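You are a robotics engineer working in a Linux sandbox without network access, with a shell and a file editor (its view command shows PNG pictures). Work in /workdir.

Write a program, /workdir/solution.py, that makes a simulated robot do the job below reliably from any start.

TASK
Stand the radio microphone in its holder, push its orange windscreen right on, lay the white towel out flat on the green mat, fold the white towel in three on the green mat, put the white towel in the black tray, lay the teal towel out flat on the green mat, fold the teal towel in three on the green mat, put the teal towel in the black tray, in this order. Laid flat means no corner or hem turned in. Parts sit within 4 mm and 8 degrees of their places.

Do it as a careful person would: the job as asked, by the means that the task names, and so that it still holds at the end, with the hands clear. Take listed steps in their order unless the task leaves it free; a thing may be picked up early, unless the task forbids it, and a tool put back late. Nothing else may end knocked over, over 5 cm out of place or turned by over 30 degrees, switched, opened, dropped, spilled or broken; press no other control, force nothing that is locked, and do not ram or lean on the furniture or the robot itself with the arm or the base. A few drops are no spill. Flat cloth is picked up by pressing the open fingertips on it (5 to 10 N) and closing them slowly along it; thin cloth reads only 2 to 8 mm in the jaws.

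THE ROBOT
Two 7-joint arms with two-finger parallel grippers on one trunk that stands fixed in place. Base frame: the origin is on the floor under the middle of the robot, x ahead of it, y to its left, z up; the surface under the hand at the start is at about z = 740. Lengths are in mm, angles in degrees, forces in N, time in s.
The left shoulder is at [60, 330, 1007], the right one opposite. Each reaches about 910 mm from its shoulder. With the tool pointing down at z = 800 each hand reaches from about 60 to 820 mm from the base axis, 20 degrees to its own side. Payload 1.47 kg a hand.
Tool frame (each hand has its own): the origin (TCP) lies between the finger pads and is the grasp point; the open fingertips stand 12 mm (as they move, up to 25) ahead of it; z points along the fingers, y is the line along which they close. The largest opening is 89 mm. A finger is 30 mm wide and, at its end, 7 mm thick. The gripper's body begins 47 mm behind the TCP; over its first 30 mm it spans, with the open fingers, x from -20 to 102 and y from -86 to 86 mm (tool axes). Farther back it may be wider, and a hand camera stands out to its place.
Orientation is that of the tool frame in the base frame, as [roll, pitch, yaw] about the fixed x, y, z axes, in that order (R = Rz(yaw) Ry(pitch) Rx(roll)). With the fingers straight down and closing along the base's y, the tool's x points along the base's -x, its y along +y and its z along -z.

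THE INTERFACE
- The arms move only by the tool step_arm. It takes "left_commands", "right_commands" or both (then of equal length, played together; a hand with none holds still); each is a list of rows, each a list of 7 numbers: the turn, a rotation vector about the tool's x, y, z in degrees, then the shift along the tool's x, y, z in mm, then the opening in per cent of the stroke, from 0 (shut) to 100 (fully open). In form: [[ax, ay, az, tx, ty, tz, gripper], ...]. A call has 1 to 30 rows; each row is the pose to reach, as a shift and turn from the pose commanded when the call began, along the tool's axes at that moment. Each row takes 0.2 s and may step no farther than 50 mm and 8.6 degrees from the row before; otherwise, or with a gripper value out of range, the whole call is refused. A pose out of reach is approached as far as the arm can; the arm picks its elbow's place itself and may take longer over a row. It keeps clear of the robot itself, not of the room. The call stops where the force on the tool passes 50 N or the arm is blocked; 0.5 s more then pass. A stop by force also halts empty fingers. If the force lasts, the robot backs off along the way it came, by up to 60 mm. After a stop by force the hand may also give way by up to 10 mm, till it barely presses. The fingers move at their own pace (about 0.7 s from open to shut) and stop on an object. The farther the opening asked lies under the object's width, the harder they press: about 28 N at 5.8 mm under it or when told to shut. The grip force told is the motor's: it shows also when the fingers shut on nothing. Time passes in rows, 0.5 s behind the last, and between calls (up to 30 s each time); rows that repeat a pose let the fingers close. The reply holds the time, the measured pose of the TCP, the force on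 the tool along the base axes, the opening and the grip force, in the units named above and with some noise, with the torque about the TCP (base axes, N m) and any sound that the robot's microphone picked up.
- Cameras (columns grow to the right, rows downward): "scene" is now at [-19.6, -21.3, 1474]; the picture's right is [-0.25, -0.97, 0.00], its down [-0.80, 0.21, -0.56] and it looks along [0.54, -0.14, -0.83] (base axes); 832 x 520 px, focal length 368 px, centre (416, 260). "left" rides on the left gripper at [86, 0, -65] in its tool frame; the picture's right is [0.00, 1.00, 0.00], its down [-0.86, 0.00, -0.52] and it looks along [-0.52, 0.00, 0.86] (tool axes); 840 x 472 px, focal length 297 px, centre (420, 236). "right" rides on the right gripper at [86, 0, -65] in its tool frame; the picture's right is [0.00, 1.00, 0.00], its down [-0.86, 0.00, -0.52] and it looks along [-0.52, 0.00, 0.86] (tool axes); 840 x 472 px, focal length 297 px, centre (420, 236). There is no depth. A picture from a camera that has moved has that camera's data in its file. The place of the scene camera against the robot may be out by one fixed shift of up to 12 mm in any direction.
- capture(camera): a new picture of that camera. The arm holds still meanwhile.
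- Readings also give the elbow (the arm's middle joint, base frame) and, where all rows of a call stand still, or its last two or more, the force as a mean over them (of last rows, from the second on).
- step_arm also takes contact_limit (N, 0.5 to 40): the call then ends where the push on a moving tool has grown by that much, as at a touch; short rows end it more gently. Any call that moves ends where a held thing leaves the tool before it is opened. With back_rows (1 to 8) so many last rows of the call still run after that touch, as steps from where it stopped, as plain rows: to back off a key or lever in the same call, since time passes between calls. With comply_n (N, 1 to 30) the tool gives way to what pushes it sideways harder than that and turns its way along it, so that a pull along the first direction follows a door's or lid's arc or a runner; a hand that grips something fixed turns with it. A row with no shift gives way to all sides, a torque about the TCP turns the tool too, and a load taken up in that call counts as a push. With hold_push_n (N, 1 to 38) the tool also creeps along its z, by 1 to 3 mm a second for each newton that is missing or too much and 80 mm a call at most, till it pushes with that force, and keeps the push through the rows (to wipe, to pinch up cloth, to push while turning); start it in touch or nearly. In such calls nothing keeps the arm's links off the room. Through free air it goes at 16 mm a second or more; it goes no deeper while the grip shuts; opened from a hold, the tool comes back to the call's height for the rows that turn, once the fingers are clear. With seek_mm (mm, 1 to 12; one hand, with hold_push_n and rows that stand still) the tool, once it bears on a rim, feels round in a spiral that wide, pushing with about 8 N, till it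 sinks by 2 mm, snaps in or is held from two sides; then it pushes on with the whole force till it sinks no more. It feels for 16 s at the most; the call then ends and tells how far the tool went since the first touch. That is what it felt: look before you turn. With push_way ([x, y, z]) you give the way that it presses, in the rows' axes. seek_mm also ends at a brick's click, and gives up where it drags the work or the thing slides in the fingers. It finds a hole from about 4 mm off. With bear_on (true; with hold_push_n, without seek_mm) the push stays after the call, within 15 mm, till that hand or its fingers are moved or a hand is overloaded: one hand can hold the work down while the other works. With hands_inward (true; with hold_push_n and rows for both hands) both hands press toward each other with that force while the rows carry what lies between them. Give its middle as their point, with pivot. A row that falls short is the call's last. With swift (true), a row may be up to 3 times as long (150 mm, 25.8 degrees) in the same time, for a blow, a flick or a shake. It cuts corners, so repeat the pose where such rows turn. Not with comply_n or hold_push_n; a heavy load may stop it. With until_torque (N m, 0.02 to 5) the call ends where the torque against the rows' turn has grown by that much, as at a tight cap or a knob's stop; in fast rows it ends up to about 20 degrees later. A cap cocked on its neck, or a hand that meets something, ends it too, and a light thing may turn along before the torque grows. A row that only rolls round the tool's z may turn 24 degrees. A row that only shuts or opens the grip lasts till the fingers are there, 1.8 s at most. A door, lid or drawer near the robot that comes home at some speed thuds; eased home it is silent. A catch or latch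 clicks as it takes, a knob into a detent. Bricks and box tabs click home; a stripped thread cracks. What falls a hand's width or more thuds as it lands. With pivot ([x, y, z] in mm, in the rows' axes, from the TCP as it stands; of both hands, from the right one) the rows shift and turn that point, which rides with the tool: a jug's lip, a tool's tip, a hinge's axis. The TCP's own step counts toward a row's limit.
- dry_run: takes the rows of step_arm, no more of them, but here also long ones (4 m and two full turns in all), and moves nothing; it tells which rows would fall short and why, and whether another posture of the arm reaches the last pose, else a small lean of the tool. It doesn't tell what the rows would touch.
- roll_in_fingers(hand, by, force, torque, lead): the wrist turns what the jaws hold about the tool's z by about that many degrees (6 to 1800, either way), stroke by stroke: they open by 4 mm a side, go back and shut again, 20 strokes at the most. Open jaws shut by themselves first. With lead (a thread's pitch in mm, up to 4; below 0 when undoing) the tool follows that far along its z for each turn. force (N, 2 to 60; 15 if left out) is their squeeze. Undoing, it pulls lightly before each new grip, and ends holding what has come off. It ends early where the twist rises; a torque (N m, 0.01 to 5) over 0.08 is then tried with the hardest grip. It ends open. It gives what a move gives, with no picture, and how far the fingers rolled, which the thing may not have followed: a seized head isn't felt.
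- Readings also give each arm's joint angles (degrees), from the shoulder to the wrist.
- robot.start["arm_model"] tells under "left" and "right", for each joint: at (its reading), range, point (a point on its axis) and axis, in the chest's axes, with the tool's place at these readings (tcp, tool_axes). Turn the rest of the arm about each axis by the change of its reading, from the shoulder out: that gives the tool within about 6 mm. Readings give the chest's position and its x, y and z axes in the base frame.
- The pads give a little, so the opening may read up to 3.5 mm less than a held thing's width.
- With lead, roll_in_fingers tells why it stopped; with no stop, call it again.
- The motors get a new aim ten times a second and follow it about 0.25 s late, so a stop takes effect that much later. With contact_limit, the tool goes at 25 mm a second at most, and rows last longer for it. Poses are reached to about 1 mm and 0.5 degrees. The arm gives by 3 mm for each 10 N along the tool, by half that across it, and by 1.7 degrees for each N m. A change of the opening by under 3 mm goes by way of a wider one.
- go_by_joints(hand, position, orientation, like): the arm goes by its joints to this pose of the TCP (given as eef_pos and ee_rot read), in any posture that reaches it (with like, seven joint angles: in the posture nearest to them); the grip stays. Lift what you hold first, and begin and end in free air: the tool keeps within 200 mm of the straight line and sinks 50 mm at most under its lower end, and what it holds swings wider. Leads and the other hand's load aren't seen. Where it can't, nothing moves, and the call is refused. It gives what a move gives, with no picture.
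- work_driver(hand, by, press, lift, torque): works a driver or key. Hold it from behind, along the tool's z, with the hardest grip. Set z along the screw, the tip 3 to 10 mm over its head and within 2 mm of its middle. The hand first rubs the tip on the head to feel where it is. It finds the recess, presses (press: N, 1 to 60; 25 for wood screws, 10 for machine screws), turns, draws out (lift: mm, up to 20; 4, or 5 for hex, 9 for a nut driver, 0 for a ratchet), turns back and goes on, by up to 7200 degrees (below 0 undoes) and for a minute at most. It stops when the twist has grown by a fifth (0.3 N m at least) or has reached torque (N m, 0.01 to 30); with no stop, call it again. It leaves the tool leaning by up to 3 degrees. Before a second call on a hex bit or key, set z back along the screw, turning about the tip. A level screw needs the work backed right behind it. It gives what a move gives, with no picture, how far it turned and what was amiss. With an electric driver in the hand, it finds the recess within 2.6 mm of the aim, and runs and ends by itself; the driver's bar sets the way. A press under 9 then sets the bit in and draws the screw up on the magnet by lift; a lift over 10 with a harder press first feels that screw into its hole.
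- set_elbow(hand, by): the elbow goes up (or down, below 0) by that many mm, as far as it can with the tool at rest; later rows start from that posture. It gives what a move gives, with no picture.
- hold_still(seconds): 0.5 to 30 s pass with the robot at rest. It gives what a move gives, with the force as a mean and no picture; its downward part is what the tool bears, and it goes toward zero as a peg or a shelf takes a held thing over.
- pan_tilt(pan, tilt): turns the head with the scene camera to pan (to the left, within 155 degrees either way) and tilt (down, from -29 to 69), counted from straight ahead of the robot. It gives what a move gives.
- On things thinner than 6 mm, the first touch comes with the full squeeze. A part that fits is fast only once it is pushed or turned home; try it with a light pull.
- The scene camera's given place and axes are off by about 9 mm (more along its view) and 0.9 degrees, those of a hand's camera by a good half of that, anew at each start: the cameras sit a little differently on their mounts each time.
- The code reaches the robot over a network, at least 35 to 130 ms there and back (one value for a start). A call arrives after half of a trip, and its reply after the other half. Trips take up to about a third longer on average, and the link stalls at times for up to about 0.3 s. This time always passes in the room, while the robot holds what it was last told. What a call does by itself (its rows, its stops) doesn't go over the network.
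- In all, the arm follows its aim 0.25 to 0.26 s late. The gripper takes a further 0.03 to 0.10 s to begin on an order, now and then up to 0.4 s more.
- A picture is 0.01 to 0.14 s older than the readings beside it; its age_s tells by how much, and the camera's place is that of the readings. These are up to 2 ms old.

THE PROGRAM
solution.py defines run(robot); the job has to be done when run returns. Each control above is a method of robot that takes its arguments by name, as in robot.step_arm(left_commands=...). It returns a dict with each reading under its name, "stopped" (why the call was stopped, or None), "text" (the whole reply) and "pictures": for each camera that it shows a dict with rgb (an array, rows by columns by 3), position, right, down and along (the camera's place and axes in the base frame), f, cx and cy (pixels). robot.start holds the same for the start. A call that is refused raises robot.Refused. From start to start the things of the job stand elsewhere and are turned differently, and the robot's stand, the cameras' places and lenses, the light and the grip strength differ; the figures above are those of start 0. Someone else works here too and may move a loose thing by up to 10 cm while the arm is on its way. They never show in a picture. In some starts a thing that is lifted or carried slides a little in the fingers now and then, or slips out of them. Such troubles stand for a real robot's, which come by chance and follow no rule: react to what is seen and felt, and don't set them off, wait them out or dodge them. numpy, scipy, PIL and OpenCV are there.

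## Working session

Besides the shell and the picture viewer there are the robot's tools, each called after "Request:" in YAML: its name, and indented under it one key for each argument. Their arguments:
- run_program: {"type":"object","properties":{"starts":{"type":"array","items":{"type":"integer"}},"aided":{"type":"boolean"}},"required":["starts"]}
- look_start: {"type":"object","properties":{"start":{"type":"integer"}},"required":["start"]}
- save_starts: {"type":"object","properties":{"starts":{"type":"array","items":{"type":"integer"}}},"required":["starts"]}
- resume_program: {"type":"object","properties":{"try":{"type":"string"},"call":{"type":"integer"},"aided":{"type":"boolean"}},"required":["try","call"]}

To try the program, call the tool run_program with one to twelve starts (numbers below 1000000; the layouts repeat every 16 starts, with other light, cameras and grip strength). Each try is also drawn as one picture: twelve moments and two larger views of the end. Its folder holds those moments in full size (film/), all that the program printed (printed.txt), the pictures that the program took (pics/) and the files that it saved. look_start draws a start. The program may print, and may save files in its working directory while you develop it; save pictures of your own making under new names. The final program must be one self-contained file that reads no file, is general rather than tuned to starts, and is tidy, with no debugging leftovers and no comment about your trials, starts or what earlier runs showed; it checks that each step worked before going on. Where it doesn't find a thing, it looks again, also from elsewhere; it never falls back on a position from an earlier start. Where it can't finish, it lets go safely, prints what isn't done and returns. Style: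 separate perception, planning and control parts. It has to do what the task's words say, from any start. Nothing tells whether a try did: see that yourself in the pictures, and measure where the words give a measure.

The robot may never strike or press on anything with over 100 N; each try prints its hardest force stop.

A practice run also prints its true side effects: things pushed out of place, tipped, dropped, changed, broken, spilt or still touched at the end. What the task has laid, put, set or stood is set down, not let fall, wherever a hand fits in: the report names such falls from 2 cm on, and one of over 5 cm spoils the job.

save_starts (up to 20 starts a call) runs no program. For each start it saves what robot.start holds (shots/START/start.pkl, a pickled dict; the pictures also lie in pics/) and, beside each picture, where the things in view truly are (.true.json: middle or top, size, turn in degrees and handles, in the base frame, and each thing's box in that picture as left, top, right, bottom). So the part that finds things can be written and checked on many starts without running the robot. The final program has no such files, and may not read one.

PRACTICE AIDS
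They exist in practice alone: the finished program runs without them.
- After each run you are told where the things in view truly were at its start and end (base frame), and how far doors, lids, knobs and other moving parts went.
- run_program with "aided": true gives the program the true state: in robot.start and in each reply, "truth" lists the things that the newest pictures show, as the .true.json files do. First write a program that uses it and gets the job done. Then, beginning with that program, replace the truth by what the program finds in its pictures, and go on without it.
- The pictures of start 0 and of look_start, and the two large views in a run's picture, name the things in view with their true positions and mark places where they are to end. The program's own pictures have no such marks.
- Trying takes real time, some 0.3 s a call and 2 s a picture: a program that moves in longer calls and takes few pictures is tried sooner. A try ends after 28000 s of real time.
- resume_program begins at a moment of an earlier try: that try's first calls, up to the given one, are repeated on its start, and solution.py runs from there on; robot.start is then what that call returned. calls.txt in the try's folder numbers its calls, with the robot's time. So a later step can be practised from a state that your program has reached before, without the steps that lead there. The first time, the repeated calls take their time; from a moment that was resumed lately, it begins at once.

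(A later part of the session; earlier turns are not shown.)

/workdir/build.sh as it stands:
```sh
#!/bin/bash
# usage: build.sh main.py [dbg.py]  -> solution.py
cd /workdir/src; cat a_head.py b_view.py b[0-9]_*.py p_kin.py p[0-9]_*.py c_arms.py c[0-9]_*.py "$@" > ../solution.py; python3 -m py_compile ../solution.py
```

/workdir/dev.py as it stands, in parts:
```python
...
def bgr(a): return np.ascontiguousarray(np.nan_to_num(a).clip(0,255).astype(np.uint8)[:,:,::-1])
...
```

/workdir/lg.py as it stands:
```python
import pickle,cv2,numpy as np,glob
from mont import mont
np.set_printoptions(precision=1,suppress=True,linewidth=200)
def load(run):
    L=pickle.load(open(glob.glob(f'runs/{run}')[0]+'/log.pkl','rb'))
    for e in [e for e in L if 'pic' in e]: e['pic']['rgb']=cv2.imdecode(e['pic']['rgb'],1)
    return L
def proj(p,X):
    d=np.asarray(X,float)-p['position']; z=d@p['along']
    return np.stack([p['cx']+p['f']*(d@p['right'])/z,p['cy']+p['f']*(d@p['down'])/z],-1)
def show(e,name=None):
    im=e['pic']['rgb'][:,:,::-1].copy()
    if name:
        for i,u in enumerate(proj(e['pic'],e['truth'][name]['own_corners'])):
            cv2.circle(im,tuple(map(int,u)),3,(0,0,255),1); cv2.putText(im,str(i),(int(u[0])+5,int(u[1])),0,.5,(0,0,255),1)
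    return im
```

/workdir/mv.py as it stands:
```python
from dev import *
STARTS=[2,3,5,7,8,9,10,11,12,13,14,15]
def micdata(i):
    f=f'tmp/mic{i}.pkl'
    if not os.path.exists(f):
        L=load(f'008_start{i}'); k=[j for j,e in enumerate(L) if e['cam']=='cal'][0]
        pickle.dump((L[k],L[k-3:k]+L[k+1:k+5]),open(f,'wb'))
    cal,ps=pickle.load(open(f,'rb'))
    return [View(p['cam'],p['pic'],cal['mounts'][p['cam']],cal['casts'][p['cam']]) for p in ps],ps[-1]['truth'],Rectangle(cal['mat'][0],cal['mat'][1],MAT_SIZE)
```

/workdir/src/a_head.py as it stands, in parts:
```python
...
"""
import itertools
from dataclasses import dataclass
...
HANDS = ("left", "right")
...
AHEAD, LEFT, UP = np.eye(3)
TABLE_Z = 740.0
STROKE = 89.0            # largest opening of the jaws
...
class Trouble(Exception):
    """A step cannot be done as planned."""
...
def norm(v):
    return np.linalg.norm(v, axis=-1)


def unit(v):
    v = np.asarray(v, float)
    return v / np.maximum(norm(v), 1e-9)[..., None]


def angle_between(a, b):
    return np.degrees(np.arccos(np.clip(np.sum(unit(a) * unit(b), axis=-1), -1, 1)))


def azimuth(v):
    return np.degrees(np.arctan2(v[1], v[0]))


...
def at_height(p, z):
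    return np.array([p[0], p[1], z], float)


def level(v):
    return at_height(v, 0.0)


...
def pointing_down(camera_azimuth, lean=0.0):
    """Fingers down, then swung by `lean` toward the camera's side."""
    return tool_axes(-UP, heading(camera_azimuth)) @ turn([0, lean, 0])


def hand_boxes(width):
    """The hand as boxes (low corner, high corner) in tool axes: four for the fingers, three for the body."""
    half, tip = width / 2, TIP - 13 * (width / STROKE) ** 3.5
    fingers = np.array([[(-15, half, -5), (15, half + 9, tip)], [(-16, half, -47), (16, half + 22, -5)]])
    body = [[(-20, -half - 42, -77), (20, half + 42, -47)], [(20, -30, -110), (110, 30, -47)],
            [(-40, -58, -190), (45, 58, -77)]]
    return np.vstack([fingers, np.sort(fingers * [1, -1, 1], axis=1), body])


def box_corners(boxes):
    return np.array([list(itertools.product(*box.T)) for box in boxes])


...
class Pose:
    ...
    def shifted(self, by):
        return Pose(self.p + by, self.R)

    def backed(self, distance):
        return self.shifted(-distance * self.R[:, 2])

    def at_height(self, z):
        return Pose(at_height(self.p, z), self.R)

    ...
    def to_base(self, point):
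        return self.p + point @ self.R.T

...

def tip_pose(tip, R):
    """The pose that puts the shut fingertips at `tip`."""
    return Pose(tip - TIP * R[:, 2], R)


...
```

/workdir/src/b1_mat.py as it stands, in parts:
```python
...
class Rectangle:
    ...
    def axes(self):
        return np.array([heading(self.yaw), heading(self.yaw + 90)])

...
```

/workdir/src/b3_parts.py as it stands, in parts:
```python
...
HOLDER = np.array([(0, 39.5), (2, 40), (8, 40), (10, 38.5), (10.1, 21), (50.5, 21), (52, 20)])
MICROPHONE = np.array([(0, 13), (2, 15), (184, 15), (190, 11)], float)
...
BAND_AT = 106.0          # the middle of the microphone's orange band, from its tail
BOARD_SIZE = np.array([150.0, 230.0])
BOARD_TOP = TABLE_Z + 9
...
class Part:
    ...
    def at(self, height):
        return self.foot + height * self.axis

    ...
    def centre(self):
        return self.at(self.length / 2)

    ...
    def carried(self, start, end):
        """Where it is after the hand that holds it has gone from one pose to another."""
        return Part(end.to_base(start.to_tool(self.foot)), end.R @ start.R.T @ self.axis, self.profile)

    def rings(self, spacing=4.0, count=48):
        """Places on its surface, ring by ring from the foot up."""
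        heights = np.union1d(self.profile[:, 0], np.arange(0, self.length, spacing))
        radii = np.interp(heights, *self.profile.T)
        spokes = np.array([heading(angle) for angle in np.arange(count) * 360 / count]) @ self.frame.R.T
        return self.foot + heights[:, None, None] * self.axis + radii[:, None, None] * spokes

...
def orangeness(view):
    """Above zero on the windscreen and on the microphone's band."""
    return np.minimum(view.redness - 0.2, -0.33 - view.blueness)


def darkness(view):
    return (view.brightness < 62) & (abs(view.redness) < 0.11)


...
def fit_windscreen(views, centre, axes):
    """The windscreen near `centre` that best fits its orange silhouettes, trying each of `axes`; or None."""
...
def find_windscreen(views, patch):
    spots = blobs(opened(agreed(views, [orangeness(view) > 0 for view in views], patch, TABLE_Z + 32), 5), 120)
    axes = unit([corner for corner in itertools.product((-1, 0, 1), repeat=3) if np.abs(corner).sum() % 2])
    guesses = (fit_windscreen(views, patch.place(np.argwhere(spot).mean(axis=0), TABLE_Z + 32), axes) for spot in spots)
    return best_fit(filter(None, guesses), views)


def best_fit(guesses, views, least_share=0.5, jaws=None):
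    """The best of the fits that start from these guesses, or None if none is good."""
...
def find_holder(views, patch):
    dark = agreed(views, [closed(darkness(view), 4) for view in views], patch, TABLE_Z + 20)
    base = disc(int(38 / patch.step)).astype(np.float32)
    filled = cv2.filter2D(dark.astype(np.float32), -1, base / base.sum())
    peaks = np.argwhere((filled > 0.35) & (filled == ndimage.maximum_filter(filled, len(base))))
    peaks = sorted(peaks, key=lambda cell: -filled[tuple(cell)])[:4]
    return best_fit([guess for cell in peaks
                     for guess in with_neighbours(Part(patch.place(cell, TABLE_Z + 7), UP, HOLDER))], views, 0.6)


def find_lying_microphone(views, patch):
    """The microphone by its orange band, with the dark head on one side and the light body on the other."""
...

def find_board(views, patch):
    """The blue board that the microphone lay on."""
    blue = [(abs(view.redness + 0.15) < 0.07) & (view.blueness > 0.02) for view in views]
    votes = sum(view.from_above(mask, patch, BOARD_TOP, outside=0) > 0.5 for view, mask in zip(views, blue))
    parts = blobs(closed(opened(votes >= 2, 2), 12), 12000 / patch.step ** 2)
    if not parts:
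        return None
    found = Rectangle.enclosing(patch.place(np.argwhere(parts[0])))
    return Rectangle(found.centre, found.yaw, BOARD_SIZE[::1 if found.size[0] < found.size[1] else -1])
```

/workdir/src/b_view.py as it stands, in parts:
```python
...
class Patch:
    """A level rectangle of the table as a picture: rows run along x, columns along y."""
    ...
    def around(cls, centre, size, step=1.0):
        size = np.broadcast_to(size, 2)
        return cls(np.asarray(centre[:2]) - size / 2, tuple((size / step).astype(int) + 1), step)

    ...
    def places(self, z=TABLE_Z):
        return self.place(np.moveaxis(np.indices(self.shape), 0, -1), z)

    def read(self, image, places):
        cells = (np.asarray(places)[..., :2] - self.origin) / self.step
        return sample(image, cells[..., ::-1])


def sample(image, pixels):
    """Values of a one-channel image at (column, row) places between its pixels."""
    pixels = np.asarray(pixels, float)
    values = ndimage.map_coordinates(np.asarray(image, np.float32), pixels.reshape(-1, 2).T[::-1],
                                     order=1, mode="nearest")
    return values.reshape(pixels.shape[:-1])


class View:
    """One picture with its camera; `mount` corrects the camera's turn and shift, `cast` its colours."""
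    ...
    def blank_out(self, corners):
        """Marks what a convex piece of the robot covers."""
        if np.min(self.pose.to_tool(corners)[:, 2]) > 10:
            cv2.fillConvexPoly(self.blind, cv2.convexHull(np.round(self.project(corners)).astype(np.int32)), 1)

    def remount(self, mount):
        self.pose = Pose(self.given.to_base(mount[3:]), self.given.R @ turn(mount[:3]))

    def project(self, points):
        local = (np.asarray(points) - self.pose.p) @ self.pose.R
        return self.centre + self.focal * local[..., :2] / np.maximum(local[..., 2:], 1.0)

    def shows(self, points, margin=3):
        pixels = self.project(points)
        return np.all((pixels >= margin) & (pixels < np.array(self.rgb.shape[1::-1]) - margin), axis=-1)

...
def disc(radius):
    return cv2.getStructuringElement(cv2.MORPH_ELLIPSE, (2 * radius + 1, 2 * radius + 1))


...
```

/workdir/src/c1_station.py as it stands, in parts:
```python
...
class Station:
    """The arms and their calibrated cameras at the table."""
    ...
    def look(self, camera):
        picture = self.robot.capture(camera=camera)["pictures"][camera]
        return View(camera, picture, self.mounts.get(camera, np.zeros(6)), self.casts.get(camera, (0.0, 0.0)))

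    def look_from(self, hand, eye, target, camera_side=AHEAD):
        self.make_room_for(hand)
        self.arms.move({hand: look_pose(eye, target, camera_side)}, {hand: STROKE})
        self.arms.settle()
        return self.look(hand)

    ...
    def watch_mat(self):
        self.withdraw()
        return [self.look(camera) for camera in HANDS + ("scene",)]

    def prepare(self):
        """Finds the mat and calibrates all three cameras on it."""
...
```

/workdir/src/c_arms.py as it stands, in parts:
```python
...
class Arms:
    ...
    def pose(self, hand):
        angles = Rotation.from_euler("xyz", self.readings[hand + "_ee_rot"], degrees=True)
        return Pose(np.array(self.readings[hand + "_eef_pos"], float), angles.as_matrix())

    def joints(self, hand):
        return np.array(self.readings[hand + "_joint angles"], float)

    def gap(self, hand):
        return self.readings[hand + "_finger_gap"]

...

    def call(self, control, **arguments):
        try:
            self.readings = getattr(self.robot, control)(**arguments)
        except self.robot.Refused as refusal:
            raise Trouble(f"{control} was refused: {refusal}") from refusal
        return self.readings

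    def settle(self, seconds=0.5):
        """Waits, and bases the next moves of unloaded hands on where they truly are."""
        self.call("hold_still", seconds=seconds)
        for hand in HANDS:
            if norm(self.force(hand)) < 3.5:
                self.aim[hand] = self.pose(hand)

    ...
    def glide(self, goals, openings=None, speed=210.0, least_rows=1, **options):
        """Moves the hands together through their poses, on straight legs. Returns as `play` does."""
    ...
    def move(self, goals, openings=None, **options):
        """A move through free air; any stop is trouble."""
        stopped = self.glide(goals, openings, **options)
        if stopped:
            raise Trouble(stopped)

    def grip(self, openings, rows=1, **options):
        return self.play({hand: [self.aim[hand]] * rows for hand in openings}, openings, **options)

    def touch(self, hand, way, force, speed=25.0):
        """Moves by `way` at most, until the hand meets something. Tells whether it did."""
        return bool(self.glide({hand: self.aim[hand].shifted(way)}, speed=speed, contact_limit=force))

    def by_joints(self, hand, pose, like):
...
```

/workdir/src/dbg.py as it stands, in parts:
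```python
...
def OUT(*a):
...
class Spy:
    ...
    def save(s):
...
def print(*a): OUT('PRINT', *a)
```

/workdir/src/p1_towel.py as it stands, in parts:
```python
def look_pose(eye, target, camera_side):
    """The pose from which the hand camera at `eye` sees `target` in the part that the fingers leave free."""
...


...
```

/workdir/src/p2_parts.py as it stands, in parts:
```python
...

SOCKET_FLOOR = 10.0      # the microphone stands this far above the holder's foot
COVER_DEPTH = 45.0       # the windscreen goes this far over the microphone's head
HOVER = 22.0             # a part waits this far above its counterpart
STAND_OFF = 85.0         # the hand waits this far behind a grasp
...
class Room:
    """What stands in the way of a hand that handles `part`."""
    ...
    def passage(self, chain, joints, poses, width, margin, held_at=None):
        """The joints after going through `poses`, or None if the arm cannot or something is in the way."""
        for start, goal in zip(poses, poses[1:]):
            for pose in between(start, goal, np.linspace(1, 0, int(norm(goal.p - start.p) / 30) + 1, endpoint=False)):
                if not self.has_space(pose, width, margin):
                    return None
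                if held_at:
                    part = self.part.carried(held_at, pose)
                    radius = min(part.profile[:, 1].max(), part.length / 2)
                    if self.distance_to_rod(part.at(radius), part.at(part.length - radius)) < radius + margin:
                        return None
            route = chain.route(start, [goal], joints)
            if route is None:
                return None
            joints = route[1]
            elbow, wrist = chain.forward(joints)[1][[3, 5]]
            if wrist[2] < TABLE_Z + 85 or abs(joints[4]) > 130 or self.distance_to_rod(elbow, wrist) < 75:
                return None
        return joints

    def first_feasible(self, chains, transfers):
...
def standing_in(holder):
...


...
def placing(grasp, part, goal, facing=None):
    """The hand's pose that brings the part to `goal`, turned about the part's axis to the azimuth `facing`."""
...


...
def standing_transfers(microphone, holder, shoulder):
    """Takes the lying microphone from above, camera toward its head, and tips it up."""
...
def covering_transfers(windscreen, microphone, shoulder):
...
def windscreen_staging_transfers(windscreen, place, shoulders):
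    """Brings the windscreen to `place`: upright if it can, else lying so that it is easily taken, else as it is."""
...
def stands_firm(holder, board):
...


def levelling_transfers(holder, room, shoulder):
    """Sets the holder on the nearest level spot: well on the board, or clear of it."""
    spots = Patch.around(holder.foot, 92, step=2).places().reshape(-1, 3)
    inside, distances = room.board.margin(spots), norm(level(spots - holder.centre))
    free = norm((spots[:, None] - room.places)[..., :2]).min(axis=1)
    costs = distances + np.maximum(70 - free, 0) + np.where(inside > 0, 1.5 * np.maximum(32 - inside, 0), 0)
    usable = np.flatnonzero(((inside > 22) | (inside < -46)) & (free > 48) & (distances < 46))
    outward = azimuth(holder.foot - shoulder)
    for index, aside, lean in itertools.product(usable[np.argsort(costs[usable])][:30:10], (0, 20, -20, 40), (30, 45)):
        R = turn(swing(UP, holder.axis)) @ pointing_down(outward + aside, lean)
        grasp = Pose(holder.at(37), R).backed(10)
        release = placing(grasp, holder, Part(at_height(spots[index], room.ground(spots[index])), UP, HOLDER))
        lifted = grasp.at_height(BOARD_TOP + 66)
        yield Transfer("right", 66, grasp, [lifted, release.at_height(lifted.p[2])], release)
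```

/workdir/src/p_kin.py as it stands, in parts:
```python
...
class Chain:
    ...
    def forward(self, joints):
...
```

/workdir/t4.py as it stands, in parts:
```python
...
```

View /workdir/start0/pics/000_scene.png

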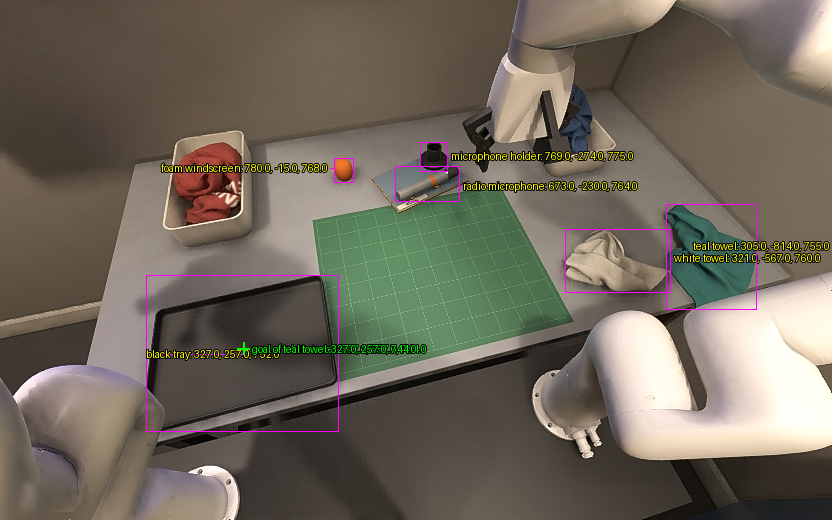

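```bash
cd /workdir && sed -i 's/norm(level(spots - holder.centre))/norm((spots - holder.centre)[:, :2])/' src/p2_parts.py && cat dev.py && (time python3 t5.py) 2>&1 | tail -25
```

```text
import pickle,json,glob,os
from lg import load,mont
for f in sorted(glob.glob('/workdir/src/[ab]_*.py'))+sorted(glob.glob('/workdir/src/b[0-9]_*.py'))+['/workdir/src/p_kin.py']+sorted(glob.glob('/workdir/src/p[0-9]_*.py')):
    exec(compile(open(f).read(),f,'exec'))
def start(i):
    s=pickle.load(open(f'/workdir/shots/{i}/start.pkl','rb')); T={}
    for c in ('scene','left','right'):
        for t in json.load(open(f'/workdir/shots/{i}/pics/000_{c}.true.json'))['things']: T[t['name']]=t
    return s,T
def bgr(a): return np.ascontiguousarray(np.nan_to_num(a).clip(0,255).astype(np.uint8)[:,:,::-1])
if os.path.exists('/workdir/tmp/a.png'): os.remove('/workdir/tmp/a.png')
def draw_outline(o,view,truth=None,grasps=None,P=None,text=''):
    P=P or o.patch
    im=bgr(view.from_above(view.rgb,P,743))[::-1,::-1].copy()
    def px(X):
        c=(np.asarray(X)[:2]-P.origin)/P.step; return (int(round(P.shape[1]-1-c[1])),int(round(P.shape[0]-1-c[0])))
    if o is not None:
        for X,h in zip(o.places,o.heights): cv2.circle(im,px(X),1,(255,255,0) if h<4 else (0,200,255) if h<9 else (0,0,255),-1)
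        for c in o.corners:
            cv2.putText(im,'%.1f'%c.trust,px(c.place-22*c.inward+[0,12,0]),0,.5,(0,255,255) if c.trust>.3 else (0,0,0),1+(c.trust>.3))
            if c.trust>.3:
                for h in c.hems: cv2.circle(im,px(h.places[-1]),4,(255,255,255),1)
    for i,X in enumerate(truth or []): cv2.circle(im,px(X),5,(255,0,255),2)
    for g in grasps or []: cv2.line(im,px(g.edge-8*g.inward),px(g.edge+g.bite*g.inward),(255,0,0),4)
    cv2.putText(im,text,(4,im.shape[0]-8),0,.6,(255,255,255),2)
    return im

FIT=lambda *a:None
1 COVER r 29/40>15/40 q11,29,4,101,-7,11,5 | MIC r -87/-20>15/70 q30,51,-21,110,-5,-50,19 0.1s
2 STAGE r 22/40>32/40 q39,26,-8,148,-5,-35,6 | COVER r 52/-10>15/77 q54,56,-55,116,-10,-57,48 | MIC r -90/-20>15/70 q30,50,-20,115,-4,-53,17 0.7s
3 LEVEL -7 by 36 to -47 | COVER r 22/40>4/39 q3,27,1,105,-2,9,2 | MIC r -90/-20>4/70 q14,50,-13,113,-3,-53,12 0.1s
4 LEVEL 18 by 11 to 28 | COVER r 30/40>16/40 q12,25,4,106,-7,9,5 | MIC r -92/-20>16/70 q34,50,-24,115,-5,-53,21 0.1s
5 COVER r -32/40>12/55 q13,27,-10,115,-34,-21,36 | MIC r -104/-20>12/70 q27,48,-20,117,-4,-54,17 0.3s
6 LEVEL 2 by 28 to 27 | COVER r 25/40>10/40 q7,24,2,109,-4,8,3 | MIC r -93/-20>10/70 q23,48,-17,117,-3,-54,14 0.1s
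7 LEVEL 7 by 32 to 29 | STAGE r 28/50>117/-20 q36,22,-2,124,-30,41,-59 | COVER r -53/-10>6/87 q-142,-55,139,117,3,-68,32 | MIC r -95/-20>6/70 q17,46,-13,119,-2,-55,11 0.7s
8 LEVEL 4 by 30 to 29 | COVER r 23/40>11/40 q9,27,1,102,-5,10,4 | MIC r -84/-20>11/70 q22,50,-16,112,-4,-51,14 0.1s
9 LEVEL 0 by 39 to 30 | STAGE r 15/40>37/40 q39,28,-3,143,-2,-31,3 | COVER r 37/40>15/41 q22,27,-7,104,18,8,-14 | MIC r -89/-20>15/70 q31,51,-22,112,-5,-51,19 0.4s
10 LEVEL -6 by 36 to -46 | COVER r 27/40>5/41 q5,24,-1,110,-8,5,7 | MIC r -100/-20>5/70 q19,49,-18,117,-3,-55,15 0.1s
11 LEVEL -17 by 26 to -46 | COVER r 26/40>8/40 q5,30,3,101,-3,10,2 | MIC r -82/-20>8/70 q20,52,-16,109,-3,-50,14 0.1s
12 LEVEL -2 by 41 to -46 | STAGE r 21/40>41/40 q46,31,-7,136,-7,-27,8 | COVER r 41/50>13/50 q159,-49,-118,90,86,-36,-111 | MIC r -87/-20>13/70 q29,51,-22,113,-4,-53,19 0.5s
13 LEVEL -9 by 34 to -47 | STAGE r 37/40>41/40 q51,32,-14,136,-14,-28,16 | COVER r 41/0>18/89 q48,82,-61,81,10,-51,57 | MIC r -93/-20>18/70 q31,64,-24,85,-9,-38,28 0.7s
Traceback (most recent call last):
  File "/workdir/t5.py", line 19, in <module>
    if not stands_firm(h,b):
           ~~~~~~~~~~~^^^^^
  File "/workdir/src/p2_parts.py", line 187, in stands_firm
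    return holder.tilt < 3 and not -38 < board.margin(holder.foot) < 18
           ^^^^^^^^^^^
AttributeError: 'NoneType' object has no attribute 'tilt'

real	0m20.716s
user	0m20.431s
sys	0m0.472s
```

```bash
cd /workdir && (time python3 t4.py) 2>&1 | tail -30
```

```text
2 [0.4 0.1 0.1] t1/0 az23 s0.97 | [-0.9  0.5  1.4] t88/90 az3 s1.00 | [-0.4  0.6 -0.1] t90/90 az0 s0.74 | [0. 0.] 0.0 0.8s
2 [ 0.2 -1.2  0.3] t0/0 az50 s0.99 | [-0.4 -0.9  0.5] t88/90 az1 s0.94 | [ 0.  -0.7 -0.4] t90/90 az0 s0.88 | [ 0. -1.] 0.0 0.8s
3 [ 1.6 -0.5  0.1] t11/11 az-9 s0.93 | [ 0.9 -0.1  0.7] t1/0 az1 s1.00 | [ 0.7  0.3 -0.2] t90/90 az0 s0.77 | [2. 0.] 0.0 0.8s
3 [ 0.4 -0.7  0.5] t11/11 az-11 s0.94 | [0.2 0.1 0.9] t3/0 az132 s0.94 | [-0.1 -0.2  0.3] t90/90 az0 s0.86 | [ 1. -2.] 0.0 0.9s
5 [ 1.  -0.4 -0.3] t0/0 az-95 s1.00 | [0.5 0.3 0.2] t16/17 az99 s0.99 | [ 0.3  0.6 -0.7] t90/90 az-0 s0.80 | [0.5 0. ] -0.9 0.8s
5 [ 0.2 -0.8  0.4] t0/0 az85 s0.99 | [-0.1 -0.4  0.5] t17/17 az98 s0.83 | [-0.2  0.2 -0. ] t90/90 az-0 s0.84 | [-0.1 -0.3] -0.8 0.9s
7 [-0.5 -1.  -0.7] t1/0 az-77 s0.91 | [-0.6  0.8  1.1] t163/165 az-114 s1.00 | [-1.   0.5 -0.4] t90/90 az-0 s0.75 | [ 0.7 -0.1] 0.2 1.3s
7 [-1.  -0.9  0. ] t0/0 az-49 s0.97 | [-0.4  0.5  0.6] t163/165 az-116 s0.96 | [-1.1  0.3 -0.3] t90/90 az-0 s0.81 | [-0.6 -1.4] 0.2 0.9s
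8 [ 0.1  0.4 -0.4] t0/0 az52 s0.95 | [-0.4 -0.3  0. ] t1/0 az-31 s1.00 | [-0.6  0.9 -0.5] t90/90 az0 s0.73 | [ 0.3 -1.2] -0.3 1.3s
8 [ 0.4 -0.   0.1] t0/0 az-96 s0.96 | [ 0.1 -0.3  0.2] t3/0 az51 s0.92 | [-0.3  0.5 -0.2] t90/90 az-0 s0.87 | [ 0.1 -0.7] 0.3 0.9s
9 [ 2.3  1.5 -0.5] t13/13 az-87 s0.91 | [1.1 1.9 0.5] t2/0 az-30 s1.00 | [ 0.8  1.7 -0.7] t90/90 az1 s0.71 | [1.9 1.4] 1.2 2.5s
9 [ 0.5 -1.   0.9] t13/13 az-89 s0.82 | [-0.1 -0.4  0.5] t6/0 az-80 s0.79 | [ 0.4  0.3 -1.1] t90/90 az0 s0.84 | [ 0.5 -1.8] 0.9 0.9s
10 [1.6 0.7 0.3] t11/11 az74 s0.99 | [0.2 1.  0.7] t2/0 az16 s1.00 | [ 0.9  0.6 -0. ] t90/90 az0 s0.81 | [2.1 0.8] 0.2 0.7s
10 [ 1.4 -0.1  0.6] t11/11 az73 s0.89 | [0.8 0.2 0.1] t3/0 az47 s0.92 | [ 1.4 -0.2 -0.1] t90/90 az0 s0.86 | [ 1.3 -1.7] 0.0 0.9s
11 [-0.8 -0.2 -0.6] t9/9 az53 s0.98 | [-0.2 -0.4  0. ] t1/0 az107 s1.00 | [-1.   0.6 -0.5] t90/90 az0 s0.80 | [-0.6 -0.4] 0.5 0.8s
11 [-0.2  0.  -0.2] t9/9 az51 s0.95 | [ 0.3 -0.1  0.4] t4/0 az-51 s0.90 | [-0.5  0.5  0.2] t90/90 az0 s0.88 | [-0.2 -0.3] 0.1 0.9s
12 [ 0.7  0.7 -0.4] t12/12 az88 s0.95 | [-0.4 -0.4  0.6] t1/0 az-69 s0.99 | [-0.1  0.1 -0.3] t90/90 az0 s0.72 | [ 1.5 -0. ] -0.5 2.1s
12 [ 0.6 -0.3  0.4] t11/12 az85 s0.94 | [ 0.4 -0.8  0.3] t3/0 az-172 s0.88 | [ 0.6 -0.1 -0.3] t90/90 az-0 s0.88 | [ 1.  -0.5] -0.4 0.9s
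13 [-0.3 -0.1 -0. ] t10/10 az28 s0.95 | [ 0.4 -0.7  1.7] t89/90 az1 s1.00 | [0.5 0.7 0.6] t90/90 az0 s0.72 | [ 1.6 -0.8] 0.4 1.5s
13 [-0.7  0.8 -0.1] t9/10 az29 s0.90 | [-0.3  0.2  1.5] t89/90 az-0 s0.86 | [0.3 1.7 0.7] t90/90 az0 s0.79 | [ 1.2 -0.1] 0.1 1.5s
14 NONE | [-1.3  0.1  1.2] t2/0 az-44 s0.99 | [-0.3 -0.4  0.2] t90/90 az-0 s0.73 | [1.1 0.3] -0.2 3.6s
14 [ 1.3 -0.1  0.3] t0/0 az-160 s0.96 | [-0.6  1.   1.1] t1/0 az-143 s0.93 | [0.5 0.5 0.5] t90/90 az-0 s0.81 | [ 0.9 -0.2] -0.4 0.8s
15 [-0.7 -0.8  0.2] t0/0 az-30 s1.00 | [ 0.  -0.3 -0.1] t14/14 az-146 s1.00 | [-0.  -0.4 -0.1] t90/90 az-0 s0.81 | [ 0.4 -0.9] -0.6 0.7s
15 [-0.9  0.2 -0. ] t0/0 az-116 s1.00 | [-0.7  0.7  0.3] t15/14 az-149 s0.90 | [-0.4  0.5  0.2] t90/90 az0 s0.85 | [-0.2  0.1] 0.1 0.8s

real	0m29.215s
user	0m29.362s
sys	0m0.239s
```

```bash
cd /workdir && cat > t6.py <<'E'
from mv import *
import dev
dev.FIT=lambda p,s:print(np.round(p.centre),round(p.tilt),round(s,2))
vs,T,mat=micdata(14); V=vs[:3]; P=Patch.around([760,-60],np.array([480,900]),2)
print(T['microphone holder']['centre'])
find_holder(V,P)
ims=[]
for v in V:
    u=v.project(np.array(T['microphone holder']['centre'])).astype(int)
    im=np.pad(v.rgb,((60,60),(60,60),(0,0)))[u[1]:u[1]+120,u[0]:u[0]+120]
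    d=np.pad(darkness(v),60)[u[1]:u[1]+120,u[0]:u[0]+120]
    ims.append(np.vstack([cv2.resize(bgr(im),None,fx=3,fy=3),cv2.resize(np.dstack([d*255]*3).astype(np.uint8),None,fx=3,fy=3)]))
cv2.imwrite('tmp/a.png',np.hstack(ims))
E
python3 t6.py
```

```text
[762.0, -209.0, 775.0]
[527. 255. 772.] 17 0.33
[525. 252. 775.] 24 0.32
[537. 261. 757.] 20 0.29
[533. 260. 763.] 17 0.34
[526. 244. 771.] 16 0.38
[536. 261. 759.] 21 0.39
[528. 256. 770.] 16 0.31
[531. 257. 764.] 17 0.31
[536. 261. 759.] 19 0.35
[527. 245. 770.] 16 0.38
[535. 260. 760.] 19 0.32
[529. 247. 778.] 16 0.3
[534. 260. 758.] 18 0.32
[537. 262. 757.] 20 0.3
[532. 243. 779.] 30 0.3
[532. 260. 763.] 17 0.34
[531. 258. 768.] 17 0.32
[535. 261. 758.] 19 0.3
[532. 259. 763.] 17 0.35
[534. 260. 761.] 19 0.35
```

View /workdir/tmp/a.png

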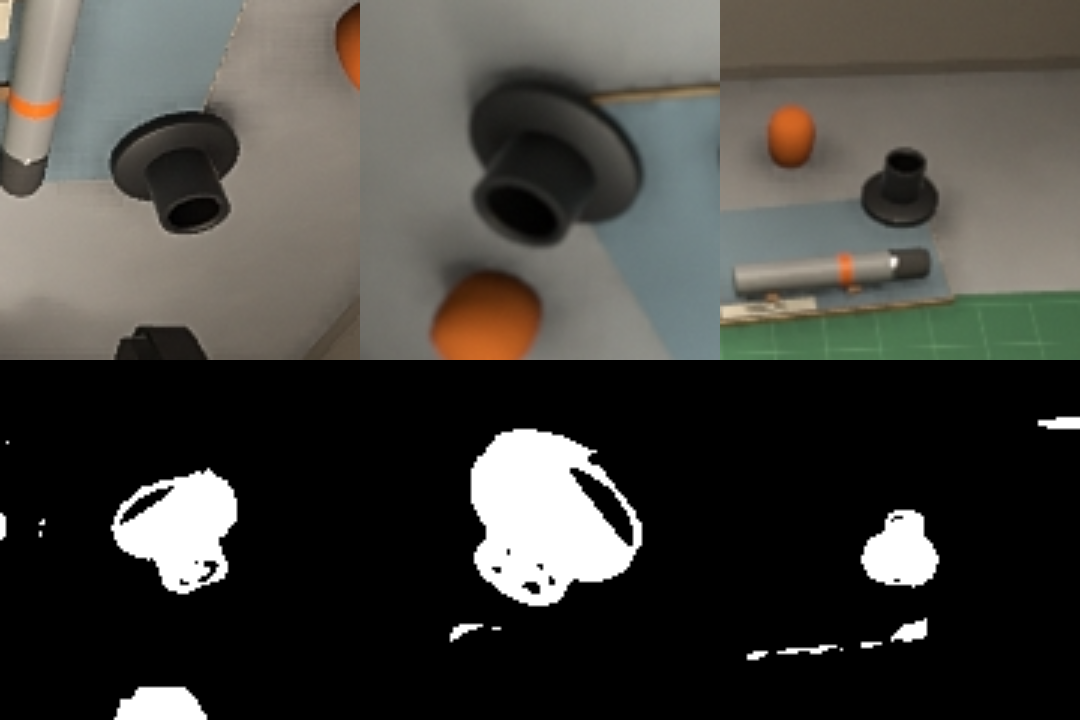

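```bash
cd /workdir && python3 - <<'E'
import re
def sub(f,a,b,c=1):
    s=open(f).read(); assert a in s,(f,a); open(f,'w').write(s.replace(a,b,c))
f='src/b3_parts.py'
sub(f,'''    base = disc(int(38 / patch.step)).astype(np.float32)
    filled = cv2.filter2D(dark.astype(np.float32), -1, base / base.sum())
    peaks = np.argwhere((filled > 0.35) & (filled == ndimage.maximum_filter(filled, len(base))))
    peaks = sorted(peaks, key=lambda cell: -filled[tuple(cell)])[:4]
''','''    spot = np.subtract(*(cv2.GaussianBlur(dark.astype(np.float32), (0, 0), size / patch.step) for size in (20, 50)))
    peaks = np.argwhere((spot > 0.15) & (spot == ndimage.maximum_filter(spot, int(80 / patch.step))))
    peaks = sorted(peaks, key=lambda cell: -spot[tuple(cell)])[:4]
''')
sub(f,'''def find_board(''','''def find_standing_microphone(views, holder):
    guess = Part(holder.at(SOCKET_FLOOR), holder.axis, MICROPHONE)
    band = np.array([guess.at(BAND_AT + offset) for offset in range(-10, 41, 2)])
    if sum(np.any((sample(orangeness(view), view.project(band)) > 0) & view.shows(band)) for view in views) < 2:
        return None
    return best_fit([guess], [view.without(holder.rings()) for view in views], 0.4)


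def find_board(''')
sub(f,'''BOARD_SIZE =''','''SOCKET_FLOOR = 10.0      # the microphone stands this far above the holder's foot
COVER_DEPTH = 45.0       # the windscreen goes this far over the microphone's head
BOARD_SIZE =''')
sub('src/p2_parts.py','''SOCKET_FLOOR = 10.0      # the microphone stands this far above the holder's foot
COVER_DEPTH = 45.0       # the windscreen goes this far over the microphone's head
''','')
sub('src/p2_parts.py','''if wrist[2] < TABLE_Z + 85 or abs(joints[4]) > 130 or''','''if wrist[2] < TABLE_Z + 85 or np.abs(joints[[0, 2, 4]]).max() > 110 or''')
sub('src/b_view.py','''    def remount(self''','''    def without(self, places):
        """A copy in which the thing that fills these places does not count."""
        view = copy.copy(self)
        view.blind = self.blind.copy()
        view.blank_out(places.reshape(-1, 3))
        return view

    def remount(self''')
sub('src/b_view.py','''"""Marks what a convex piece of the robot covers."""''','''"""Marks what a convex body covers."""''')
sub('src/a_head.py','import itertools','import copy\nimport itertools')
sub('src/c1_station.py','''        return View(camera, picture, self.mounts.get(camera, np.zeros(6)), self.casts.get(camera, (0.0, 0.0)))
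''','''        view = View(camera, picture, self.mounts.get(camera, np.zeros(6)), self.casts.get(camera, (0.0, 0.0)))
        for hand in HANDS:
            for corners in self.arms.bodies(hand):
                view.blank_out(corners)
        return view
''')
sub('src/c_arms.py','''    def call(self''','''    def bodies(self, hand):
        """The corners of convex bodies that make up the hand and the forearm."""
        elbow, wrist, flange = self.chain[hand].forward(self.joints(hand))[1][[3, 5, 6]]
        cube = box_corners(np.array([[(-40, -40, -40), (40, 40, 40)]]))[0]
        return [*self.pose(hand).to_base(box_corners(hand_boxes(self.gap(hand)))),
                np.vstack([elbow + cube, wrist + cube]), np.vstack([wrist + cube, flange + cube])]

    def call(self''')
sub('src/a_head.py','(width / STROKE) ** 3.5','abs(width / STROKE) ** 3.5')
E
python3 t5.py; python3 -c "
import json
for t in json.load(open('/workdir/shots/0/pics/000_scene.true.json'))['things']: print(str(t)[:330])"
```

```text
[ 487.3 -329.7 1101.4]
0 COVER r 24/40>5/40 q3,27,1,104,-2,9,2 | MIC r -73/-20>5/70 q10,48,-7,113,-2,-51,6 0.1s
1 COVER r 29/40>15/40 q11,29,4,101,-7,11,5 | MIC r -87/-20>15/70 q30,51,-21,110,-5,-50,19 0.1s
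2 STAGE r 22/40>32/40 q39,26,-8,148,-5,-35,6 | COVER r 52/-10>15/77 q54,56,-55,116,-10,-57,48 | MIC r -90/-20>15/70 q30,50,-20,115,-4,-53,17 0.8s
3 LEVEL -7 by 36 to -47 | COVER r 22/40>4/39 q3,27,1,105,-2,9,2 | MIC r -90/-20>4/70 q14,50,-13,113,-2,-53,11 0.1s
4 LEVEL 18 by 11 to 28 | COVER r 30/40>16/40 q12,25,4,106,-7,9,5 | MIC r -92/-20>16/70 q34,50,-24,115,-5,-53,21 0.1s
5 COVER r -32/40>12/55 q13,27,-10,115,-34,-21,36 | MIC r -104/-20>12/70 q27,48,-20,117,-4,-54,17 0.3s
6 LEVEL 2 by 28 to 27 | COVER r 25/40>10/40 q7,24,2,109,-4,8,3 | MIC r -93/-20>10/70 q23,48,-17,117,-3,-54,14 0.1s
7 LEVEL 7 by 32 to 29 | STAGE r 28/50>117/-20 q36,22,-2,124,-30,41,-59 | COVER r -53/-20>6/77 q49,56,-59,120,-11,-58,51 | MIC r -95/-20>6/70 q17,46,-13,119,-2,-55,11 0.8s
8 LEVEL 4 by 30 to 29 | COVER r 23/40>11/40 q9,27,1,102,-5,10,4 | MIC r -84/-20>11/70 q22,50,-16,112,-4,-51,14 0.1s
9 LEVEL 0 by 43 to -46 | STAGE r 15/40>37/40 q39,28,-3,143,-2,-31,3 | COVER r 37/40>9/41 q15,25,-5,109,19,5,-15 | MIC r -89/-20>9/70 q23,50,-19,116,-3,-54,16 0.6s
10 LEVEL -6 by 36 to -46 | COVER r 27/40>5/41 q5,24,-1,110,-8,5,7 | MIC r -100/-20>5/70 q19,49,-18,117,-3,-55,15 0.1s
11 LEVEL -17 by 26 to -46 | COVER r 26/40>8/40 q5,30,3,101,-3,10,2 | MIC r -82/-20>8/70 q20,52,-16,109,-3,-50,14 0.1s
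12 LEVEL -2 by 41 to -46 | STAGE r 21/40>41/40 q46,31,-7,136,-7,-27,8 | COVER r 41/30>13/30 q6,29,8,96,-5,26,3 | MIC r -87/-20>13/70 q29,51,-22,113,-4,-53,19 0.5s
13 LEVEL -9 by 34 to -47 | STAGE r 37/40>41/40 q51,32,-14,136,-14,-28,16 | COVER r 41/0>18/89 q48,82,-61,81,10,-51,57 | MIC r -93/-20>18/70 q31,64,-24,85,-9,-38,28 0.8s
14 LEVEL 13 by 19 to 31 | STAGE r 16/40>32/40 q35,25,-3,148,-2,-34,2 | COVER r 32/40>10/38 q47,31,-40,103,50,19,-35 | MIC r -85/-20>10/70 q22,47,-15,117,-3,-53,12 0.6s
15 LEVEL 14 by 16 to 30 | COVER r 27/50>16/63 q8,30,8,119,-3,-32,3 | MIC r -96/-20>16/70 q34,49,-23,116,-5,-53,20 0.1s
{'name': 'microphone holder', 'centre': [769.0, -274.0, 775.0], 'size': [80.0, 80.0, 52.0], 'yaw': 33.0, 'tilt': 0, 'foot_top_z': [749.0, 801.0], 'box': [420, 142, 447, 171]}
{'name': 'radio microphone', 'centre': [673.0, -230.0, 764.0], 'size': [30.0, 30.0, 190.0], 'yaw': -163.0, 'tilt': 90, 'foot_top_z': [748.0, 780.0], 'box': [395, 166, 459, 201]}
{'name': 'foam windscreen', 'centre': [780.0, -15.0, 768.0], 'size': [51.0, 51.0, 57.0], 'yaw': -12.0, 'tilt': 0, 'foot_top_z': [740.0, 797.0], 'box': [334, 158, 353, 182]}
{'name': 'white towel', 'centre': [321.0, -567.0, 760.0], 'corners': [[242.0, -567.0, 759.0], [254.0, -696.0, 749.0], [407.0, -600.0, 767.0], [338.0, -467.0, 766.0]], 'top_z': 795.0, 'own_corners': [[411.0, -573.0, 754.0], [320.0, -543.0, 742.0], [364.0, -501.0, 759.0], [254.0, -696.0, 749.0]], 'lies_open': 0.26, 'box': [565, 22
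{'name': 'green mat', 'top': [425.0, -170.0, 740.0], 'size': [520.0, 430.0], 'yaw': 90.0}
{'name': 'stage tray', 'top': [327.0, 257.0, 744.0], 'size': [344.0, 244.0], 'yaw': -89.0}
{'name': 'teal towel', 'centre': [305.0, -814.0, 755.0], 'corners': [[155.0, -742.0, 727.0], [284.0, -960.0, 743.0], [439.0, -843.0, 747.0], [266.0, -711.0, 743.0]], 'top_z': 795.0, 'own_corners': [[398.0, -857.0, 743.0], [323.0, -795.0, 742.0], [163.0, -715.0, 715.0], [284.0, -960.0, 743.0]], 'lies_open': 0.47, 'box': [666, 204
{'name': 'black tray', 'centre': [327.0, 257.0, 752.0], 'size': [350.0, 250.0, 25.0], 'yaw': -89.0, 'tilt': 0, 'foot_top_z': [740.0, 765.0], 'box': [146, 275, 338, 431]}
```

```bash
cd /workdir && cat >> src/b3_parts.py <<'E'
@dataclass
class Kit:
    """The microphone's parts, as far as they have been found."""
    holder: Part = None
    microphone: Part = None
    windscreen: Part = None
    board: Rectangle = None

    @property
    def parts(self):
        return [self.holder, self.microphone, self.windscreen]

    @property
    def missing(self):
        return [name for name, thing in vars(self).items() if thing is None]

    def complete_from(self, views, patch):
        self.board = self.board or find_board(views, patch)
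        self.holder = self.holder or find_holder(views, patch)
        self.microphone = (self.microphone or self.holder and find_standing_microphone(views, self.holder)
                           or find_lying_microphone(views, patch))
        if self.microphone and self.microphone.tilt < 30 and not self.windscreen:
            self.windscreen = fit_windscreen(views, self.microphone.top, [self.microphone.axis])
        self.windscreen = self.windscreen or find_windscreen(views, patch)


E
cat > src/c2_microphone.py <<'E'
# ----------------------------------------------------------------------------
# Control: the microphone
# ----------------------------------------------------------------------------

class Microphone:
    """Stands the microphone in its holder and pushes the windscreen on; looks after every step."""

    def __init__(self, station):
        self.station, self.arms = station, station.arms
        self.shoulders = {hand: chain.shoulder for hand, chain in self.arms.chain.items()}
        self.table = Patch.around([570, station.mat.centre[1]], np.array([800, 1300]), step=2)
        self.clearing = station.mat.centre + 70 * AHEAD + 40 * LEFT
        self.kit = None

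    # -- seeing ---------------------------------------------------------------

    def survey(self):
        station, self.kit = self.station, Kit()
        views = station.watch_mat()
        self.kit.complete_from(views, self.table)
        for hand, ahead, aside in (("right", 330, -120), ("left", 330, 150), ("right", 0, -150)):
            if self.kit.missing:
                OUT('missing', self.kit.missing)
                target = station.mat.centre + ahead * AHEAD + aside * LEFT
                views = views[-2:] + [station.look_from(hand, at_height([520, target[1]], 1130), target)]
                self.kit.complete_from(views, self.table)
        if self.kit.missing:
            raise Trouble("not in sight: " + ", ".join(self.kit.missing))
        KIT(self.kit)
        return self.kit

    def _look_round(self):
        self.arms.settle()
        return [self.station.look(camera) for camera in HANDS + ("scene",)]

    # -- handling -------------------------------------------------------------

    def _ready(self, hand):
        self.arms.by_joints(hand, self.arms.chain[hand].forward(READY_JOINTS)[0], READY_JOINTS)

    def _take(self, transfer, part):
        """Looks at the part from close by, takes it and lifts it. Returns it in the tool's axes."""
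        arms, hand = self.arms, transfer.hand
        self._ready(hand)
        arms.move({hand: transfer.grasp.backed(STAND_OFF)}, {hand: transfer.width})
        seen = best_fit([part], self._look_round(), 0.4)
        if seen is None or norm(seen.centre - part.centre) > 8:
            raise Trouble("the part is no longer where it was")
        OUT('close look', seen.centre - part.centre, angle_between(seen.axis, part.axis))
        grasp = transfer.grasp.shifted(seen.centre - part.centre)
        arms.move({hand: grasp.backed(55)}, speed=100)
        if arms.glide({hand: grasp}, speed=25, contact_limit=6) and norm(arms.aim[hand].p - grasp.p) > 4:
            raise Trouble("the fingers met something on the way")
        arms.grip({hand: 0.0}, rows=4)
        arms.settle()
        self._check_hold(hand, part)
        held = seen.carried(arms.pose(hand), ORIGIN)
        arms.move({hand: transfer.way[0]}, speed=100)
        return held

    def _check_hold(self, hand, part):
        if self.arms.gap(hand) < 20:
            raise Trouble("the part is not in the fingers")

    def _leave(self, hand, width):
        """Opens the fingers and takes the hand back toward the shoulder."""
        arms = self.arms
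        arms.grip({hand: width}, rows=3)
        spoke = level(arms.aim[hand].p - self.shoulders[hand])
        clear = Pose(at_height(self.shoulders[hand] + 520 * unit(spoke), 1010), pointing_down(azimuth(spoke)))
        arms.move({hand: arms.aim[hand].backed(STAND_OFF)}, speed=100)
        arms.glide({hand: clear})
        self._ready(hand)

    def _shift(self, transfer, part):
        """Sets the part down elsewhere on the table."""
        arms, hand = self.arms, transfer.hand
        self._take(transfer, part)
        arms.move({hand: transfer.way[1:] + [transfer.release.shifted(14 * UP)]}, speed=160)
        arms.touch(hand, -22 * UP, force=3, speed=10)
        self._leave(hand, transfer.width)

    def _line_up(self, held, base, seat, depth):
        """Brings the held part over its seat on `base`, by what the cameras show of both."""
        arms = self.arms
        aside = -np.cross(level(unit(level(base.top - self.shoulders["right"]))), UP)
        arms.move({"left": look_pose(base.top + 310 * aside + 170 * UP - 40 * AHEAD, base.top + 30 * UP, UP)})
        for _ in range(4):
            views = self._look_round()
            pose = arms.pose("right")
            self._check_hold("right", held)
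            expected = held.carried(ORIGIN, pose)
            part = best_fit([expected], views, 0.35, jaws=pose) or expected
            held = part.carried(pose, ORIGIN)
            again = best_fit([base], [view.without(part.rings()) for view in views], 0.35)
            LINE(expected, part, base, again)
            goal = seat(base)
            hover = placing(pose, part, goal).shifted((depth + HOVER) * goal.axis)
            arms.move({"right": hover}, speed=60)
            if norm(hover.p - pose.p) < 3 and angle_between(part.axis, goal.axis) < 5:
                break
        return goal

    def _push_home(self, axis, depth, force):
        arms = self.arms
        home = arms.aim["right"].p - (depth + HOVER) * axis
        arms.move({"right": arms.aim["right"].shifted((7 - HOVER) * axis)}, speed=50)
        arms.touch("right", -(depth + 20) * axis, force=4, speed=12)
        if (arms.pose("right").p - home) @ axis > depth - 15:
            arms.grip({"right": 0.0}, rows=2, hold_push_n=force, seek_mm=5, push_way=(-axis @ arms.aim["right"].R).tolist())
        for _ in range(3):
            arms.grip({"right": 0.0}, rows=6, hold_push_n=force, push_way=(-axis @ arms.aim["right"].R).tolist())
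            self.station.look("left"); KIT(None)
            force += 8

    def _mount(self, transfer, part, base, seat, depth, force):
        held = self._take(transfer, part)
        self.arms.move({"right": transfer.way[1:]}, speed=160)
        goal = self._line_up(held, base, seat, depth)
        self._push_home(goal.axis, depth, force)
        self._leave("right", transfer.width)

    # -- the steps ------------------------------------------------------------

    def _plan(self, part, transfers, others=None):
        return Room(part, others or self.kit.parts, self.kit.board).first_feasible(self.arms.chain, transfers)

    def _covering_plan(self, microphone):
        kit = self.kit
        return self._plan(kit.windscreen, covering_transfers(kit.windscreen, microphone, self.shoulders["right"]),
                          [kit.holder, microphone])

    def _stage_windscreen(self):
        kit = self.kit
        self._shift(self._plan(kit.windscreen, windscreen_staging_transfers(kit.windscreen, self.clearing, self.shoulders)), kit.windscreen)

    def stand(self):
        for _ in range(4):
            kit, shoulder = self.survey(), self.shoulders["right"]
            if kit.microphone.tilt < 20:
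                return
            if not stands_firm(kit.holder, kit.board):
                room = Room(kit.holder, kit.parts, kit.board)
                self._shift(self._plan(kit.holder, levelling_transfers(kit.holder, room, shoulder)), kit.holder)
            elif not self._covering_plan(standing_in(kit.holder)):
                self._stage_windscreen()
            else:
                transfer = self._plan(kit.microphone, standing_transfers(kit.microphone, kit.holder, shoulder))
                self._mount(transfer, kit.microphone, kit.holder, standing_in, kit.holder.length - SOCKET_FLOOR, 8)

    def cover(self):
        kit = self.kit
        self._mount(self._covering_plan(kit.microphone), kit.windscreen, kit.microphone, seated_on, COVER_DEPTH, 10)
        self.survey()


E
python3 - <<'E'
def sub(f,a,b,c=1):
    s=open(f).read(); assert a in s,(f,a); open(f,'w').write(s.replace(a,b,c))
sub('/workdir/src/a_head.py','def tip_pose(','ORIGIN = Pose(np.zeros(3), np.eye(3))\n\n\ndef tip_pose(')
E
cat >> src/dbg.py <<'E'

def FIT(p, s): FIT.last = s
NAMES = dict(holder='microphone holder', microphone='radio microphone', windscreen='foam windscreen')
def _nm(p): return 'holder' if p.profile is HOLDER else 'microphone' if p.profile is MICROPHONE else 'windscreen'
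def _err(p):
    if p is None: return 'None'
    t = SPY.seen.get(NAMES[_nm(p)])
    return '%s t%.0f' % (p.centre - t['centre'] if t else p.centre, p.tilt)
def KIT(k):
    OUT('>> KIT', *['%s %s t%s %s;' % (n[0], SPY.seen.get(N, {}).get('centre'), SPY.seen.get(N, {}).get('tilt'), _err(getattr(k, n)) if k else '') for n, N in NAMES.items()]); SPY.save()
def LINE(*ps): KIT(None); OUT('>> LINE exp/seen/base/again', *map(_err, ps))
E
cat > src/e6.py <<'E'
def run(robot):
    station = Station(robot); station.prepare(); robot.log.append(dict(cam='cal', mat=(station.mat.centre, station.mat.yaw), mounts=station.mounts, casts=station.casts))
    m = Microphone(station); m.stand(); m.cover()
E
cat > sub.py <<'E'
def sub(f,a,b,c=1):
    f='/workdir/src/'+f; s=open(f).read(); assert a in s,(f,a); open(f,'w').write(s.replace(a,b,c))
E
./build.sh e6.py dbg.py; cat fake.py | head -50
```

```text
"""Kinematic stand-in for the robot with flat painted pictures, to catch coding errors offline."""
import pickle,numpy as np,cv2,sys,os
os.chdir('/workdir/tmp'); open('trace.txt','w').close()
G={'__name__':'__main__'}; exec(compile(open('/workdir/solution.py').read(),'/workdir/solution.py','exec'),G)
globals().update({k:v for k,v in G.items() if k!='print'})
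class Fake:
    class Refused(Exception): pass
    def __init__(s,i,my):
        s.start=pickle.load(open(f'/workdir/shots/{i}/start.pkl','rb')); s.r=dict(s.start); s.my=my; s.k=0
        s.ch={h:Chain(s.start['arm_model'][h],s.start['chest position'],s.start['chest axes']) for h in HANDS}
        s.q={h:np.array(s.r[h+'_joint angles']) for h in HANDS}; s.P={h:s.ch[h].forward(s.q[h])[0] for h in HANDS}
    def out(s,st=None):
        for h in HANDS:
            s.r[h+'_eef_pos']=s.P[h].p.tolist(); s.r[h+'_ee_rot']=Rotation.from_matrix(s.P[h].R).as_euler('xyz',degrees=True).tolist(); s.r[h+'_joint angles']=s.q[h].tolist()
        return dict(s.r,stopped=st,text='')
    def hold_still(s,seconds): s.r['time']+=seconds; return s.out()
    def dry_run(s,**k): return dict(text='every row is in reach',stopped=None)
    def pan_tilt(s,**k): return s.out()
    def go_by_joints(s,hand,position,orientation,like):
        s.P[hand]=Pose(np.array(position),Rotation.from_euler('xyz',orientation,degrees=True).as_matrix()); s.q[hand]=s.ch[hand].solve(s.P[hand],np.array(like)); return s.out()
    def step_arm(s,**k):
        rel=False
        for h in HANDS:
            P0=s.P[h]
            for row in k.get(h+'_commands',[]):
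                P=Pose(P0.to_base(np.array(row[3:6])),P0.R@turn(row[:3]))
                assert norm(P.p-s.P[h].p)<=50 and norm(turn_vector(P.R.T@s.P[h].R))<=8.6
                q=s.ch[h].solve(P,s.q[h])
                if q is None: print('short',h,P.p,s.q[h])
                else: s.q[h]=q
                s.P[h]=P; rel|=s.r[h+'_finger_gap']==5 and row[6]>6; s.r[h+'_finger_gap']=max(5,row[6]*.89)
                if 'contact_limit' in k: break
        s.k+=rel; s.r['time']+=.5+.2*max(len(k.get(h+'_commands',[])) for h in HANDS)
        return s.out('touch' if 'contact_limit' in k else None)
    def capture(s,camera):
        p=dict(s.start['pictures'][camera])
        if camera!='scene':
            P=s.P[camera]; p.update(position=P.to_base(HAND_CAMERA),right=P.R[:,1],down=P.R@[-.856,0,-.517],along=P.R@[-.517,0,.856])
        v=View(camera,p); W=np.full((1200,2400,3),150,np.uint8); my=s.my
        def poly(pts,c): cv2.fillPoly(W,[np.array([[y+my+1200,x] for x,y in pts],np.int32)],c)
        def rect(x0,x1,y0,y1): return [(x0,y0),(x1,y0),(x1,y1),(x0,y1)]
        poly(rect(210,640,-260,260),(80,122,88)); poly(rect(312,562,339,689),(20,20,20)); poly(rect(320,554,347,681),(70,70,70))
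        seq=[[(250,-400),(400,-380),(410,-480),(330,-540)],[(400,200),(480,-100),(400,-180),(320,-100)],[(300,200),(520,0),(350,-187),(290,-150)],rect(265,565,-110,190),rect(365,565,-110,190),rect(365,465,-110,190),rect(440,540,365,665)]
        poly(seq[min(s.k,6)],(210,205,185)); poly([(x-(110 if s.k>11 else 0),y-(250 if s.k<7 else 0)) for x,y in seq[min(max(0,s.k-6),6)]],(48,86,82))
        X=v.on_level(np.moveaxis(np.indices(v.brightness.shape)[::-1],0,-1),741)
        p['rgb']=cv2.remap(W,(X[...,1]+1200).astype(np.float32),X[...,0].astype(np.float32),cv2.INTER_LINEAR)
        return dict(pictures={camera:p},stopped=None,text='')
G['run'](Fake(int(sys.argv[1]),int(sys.argv[2])))
```

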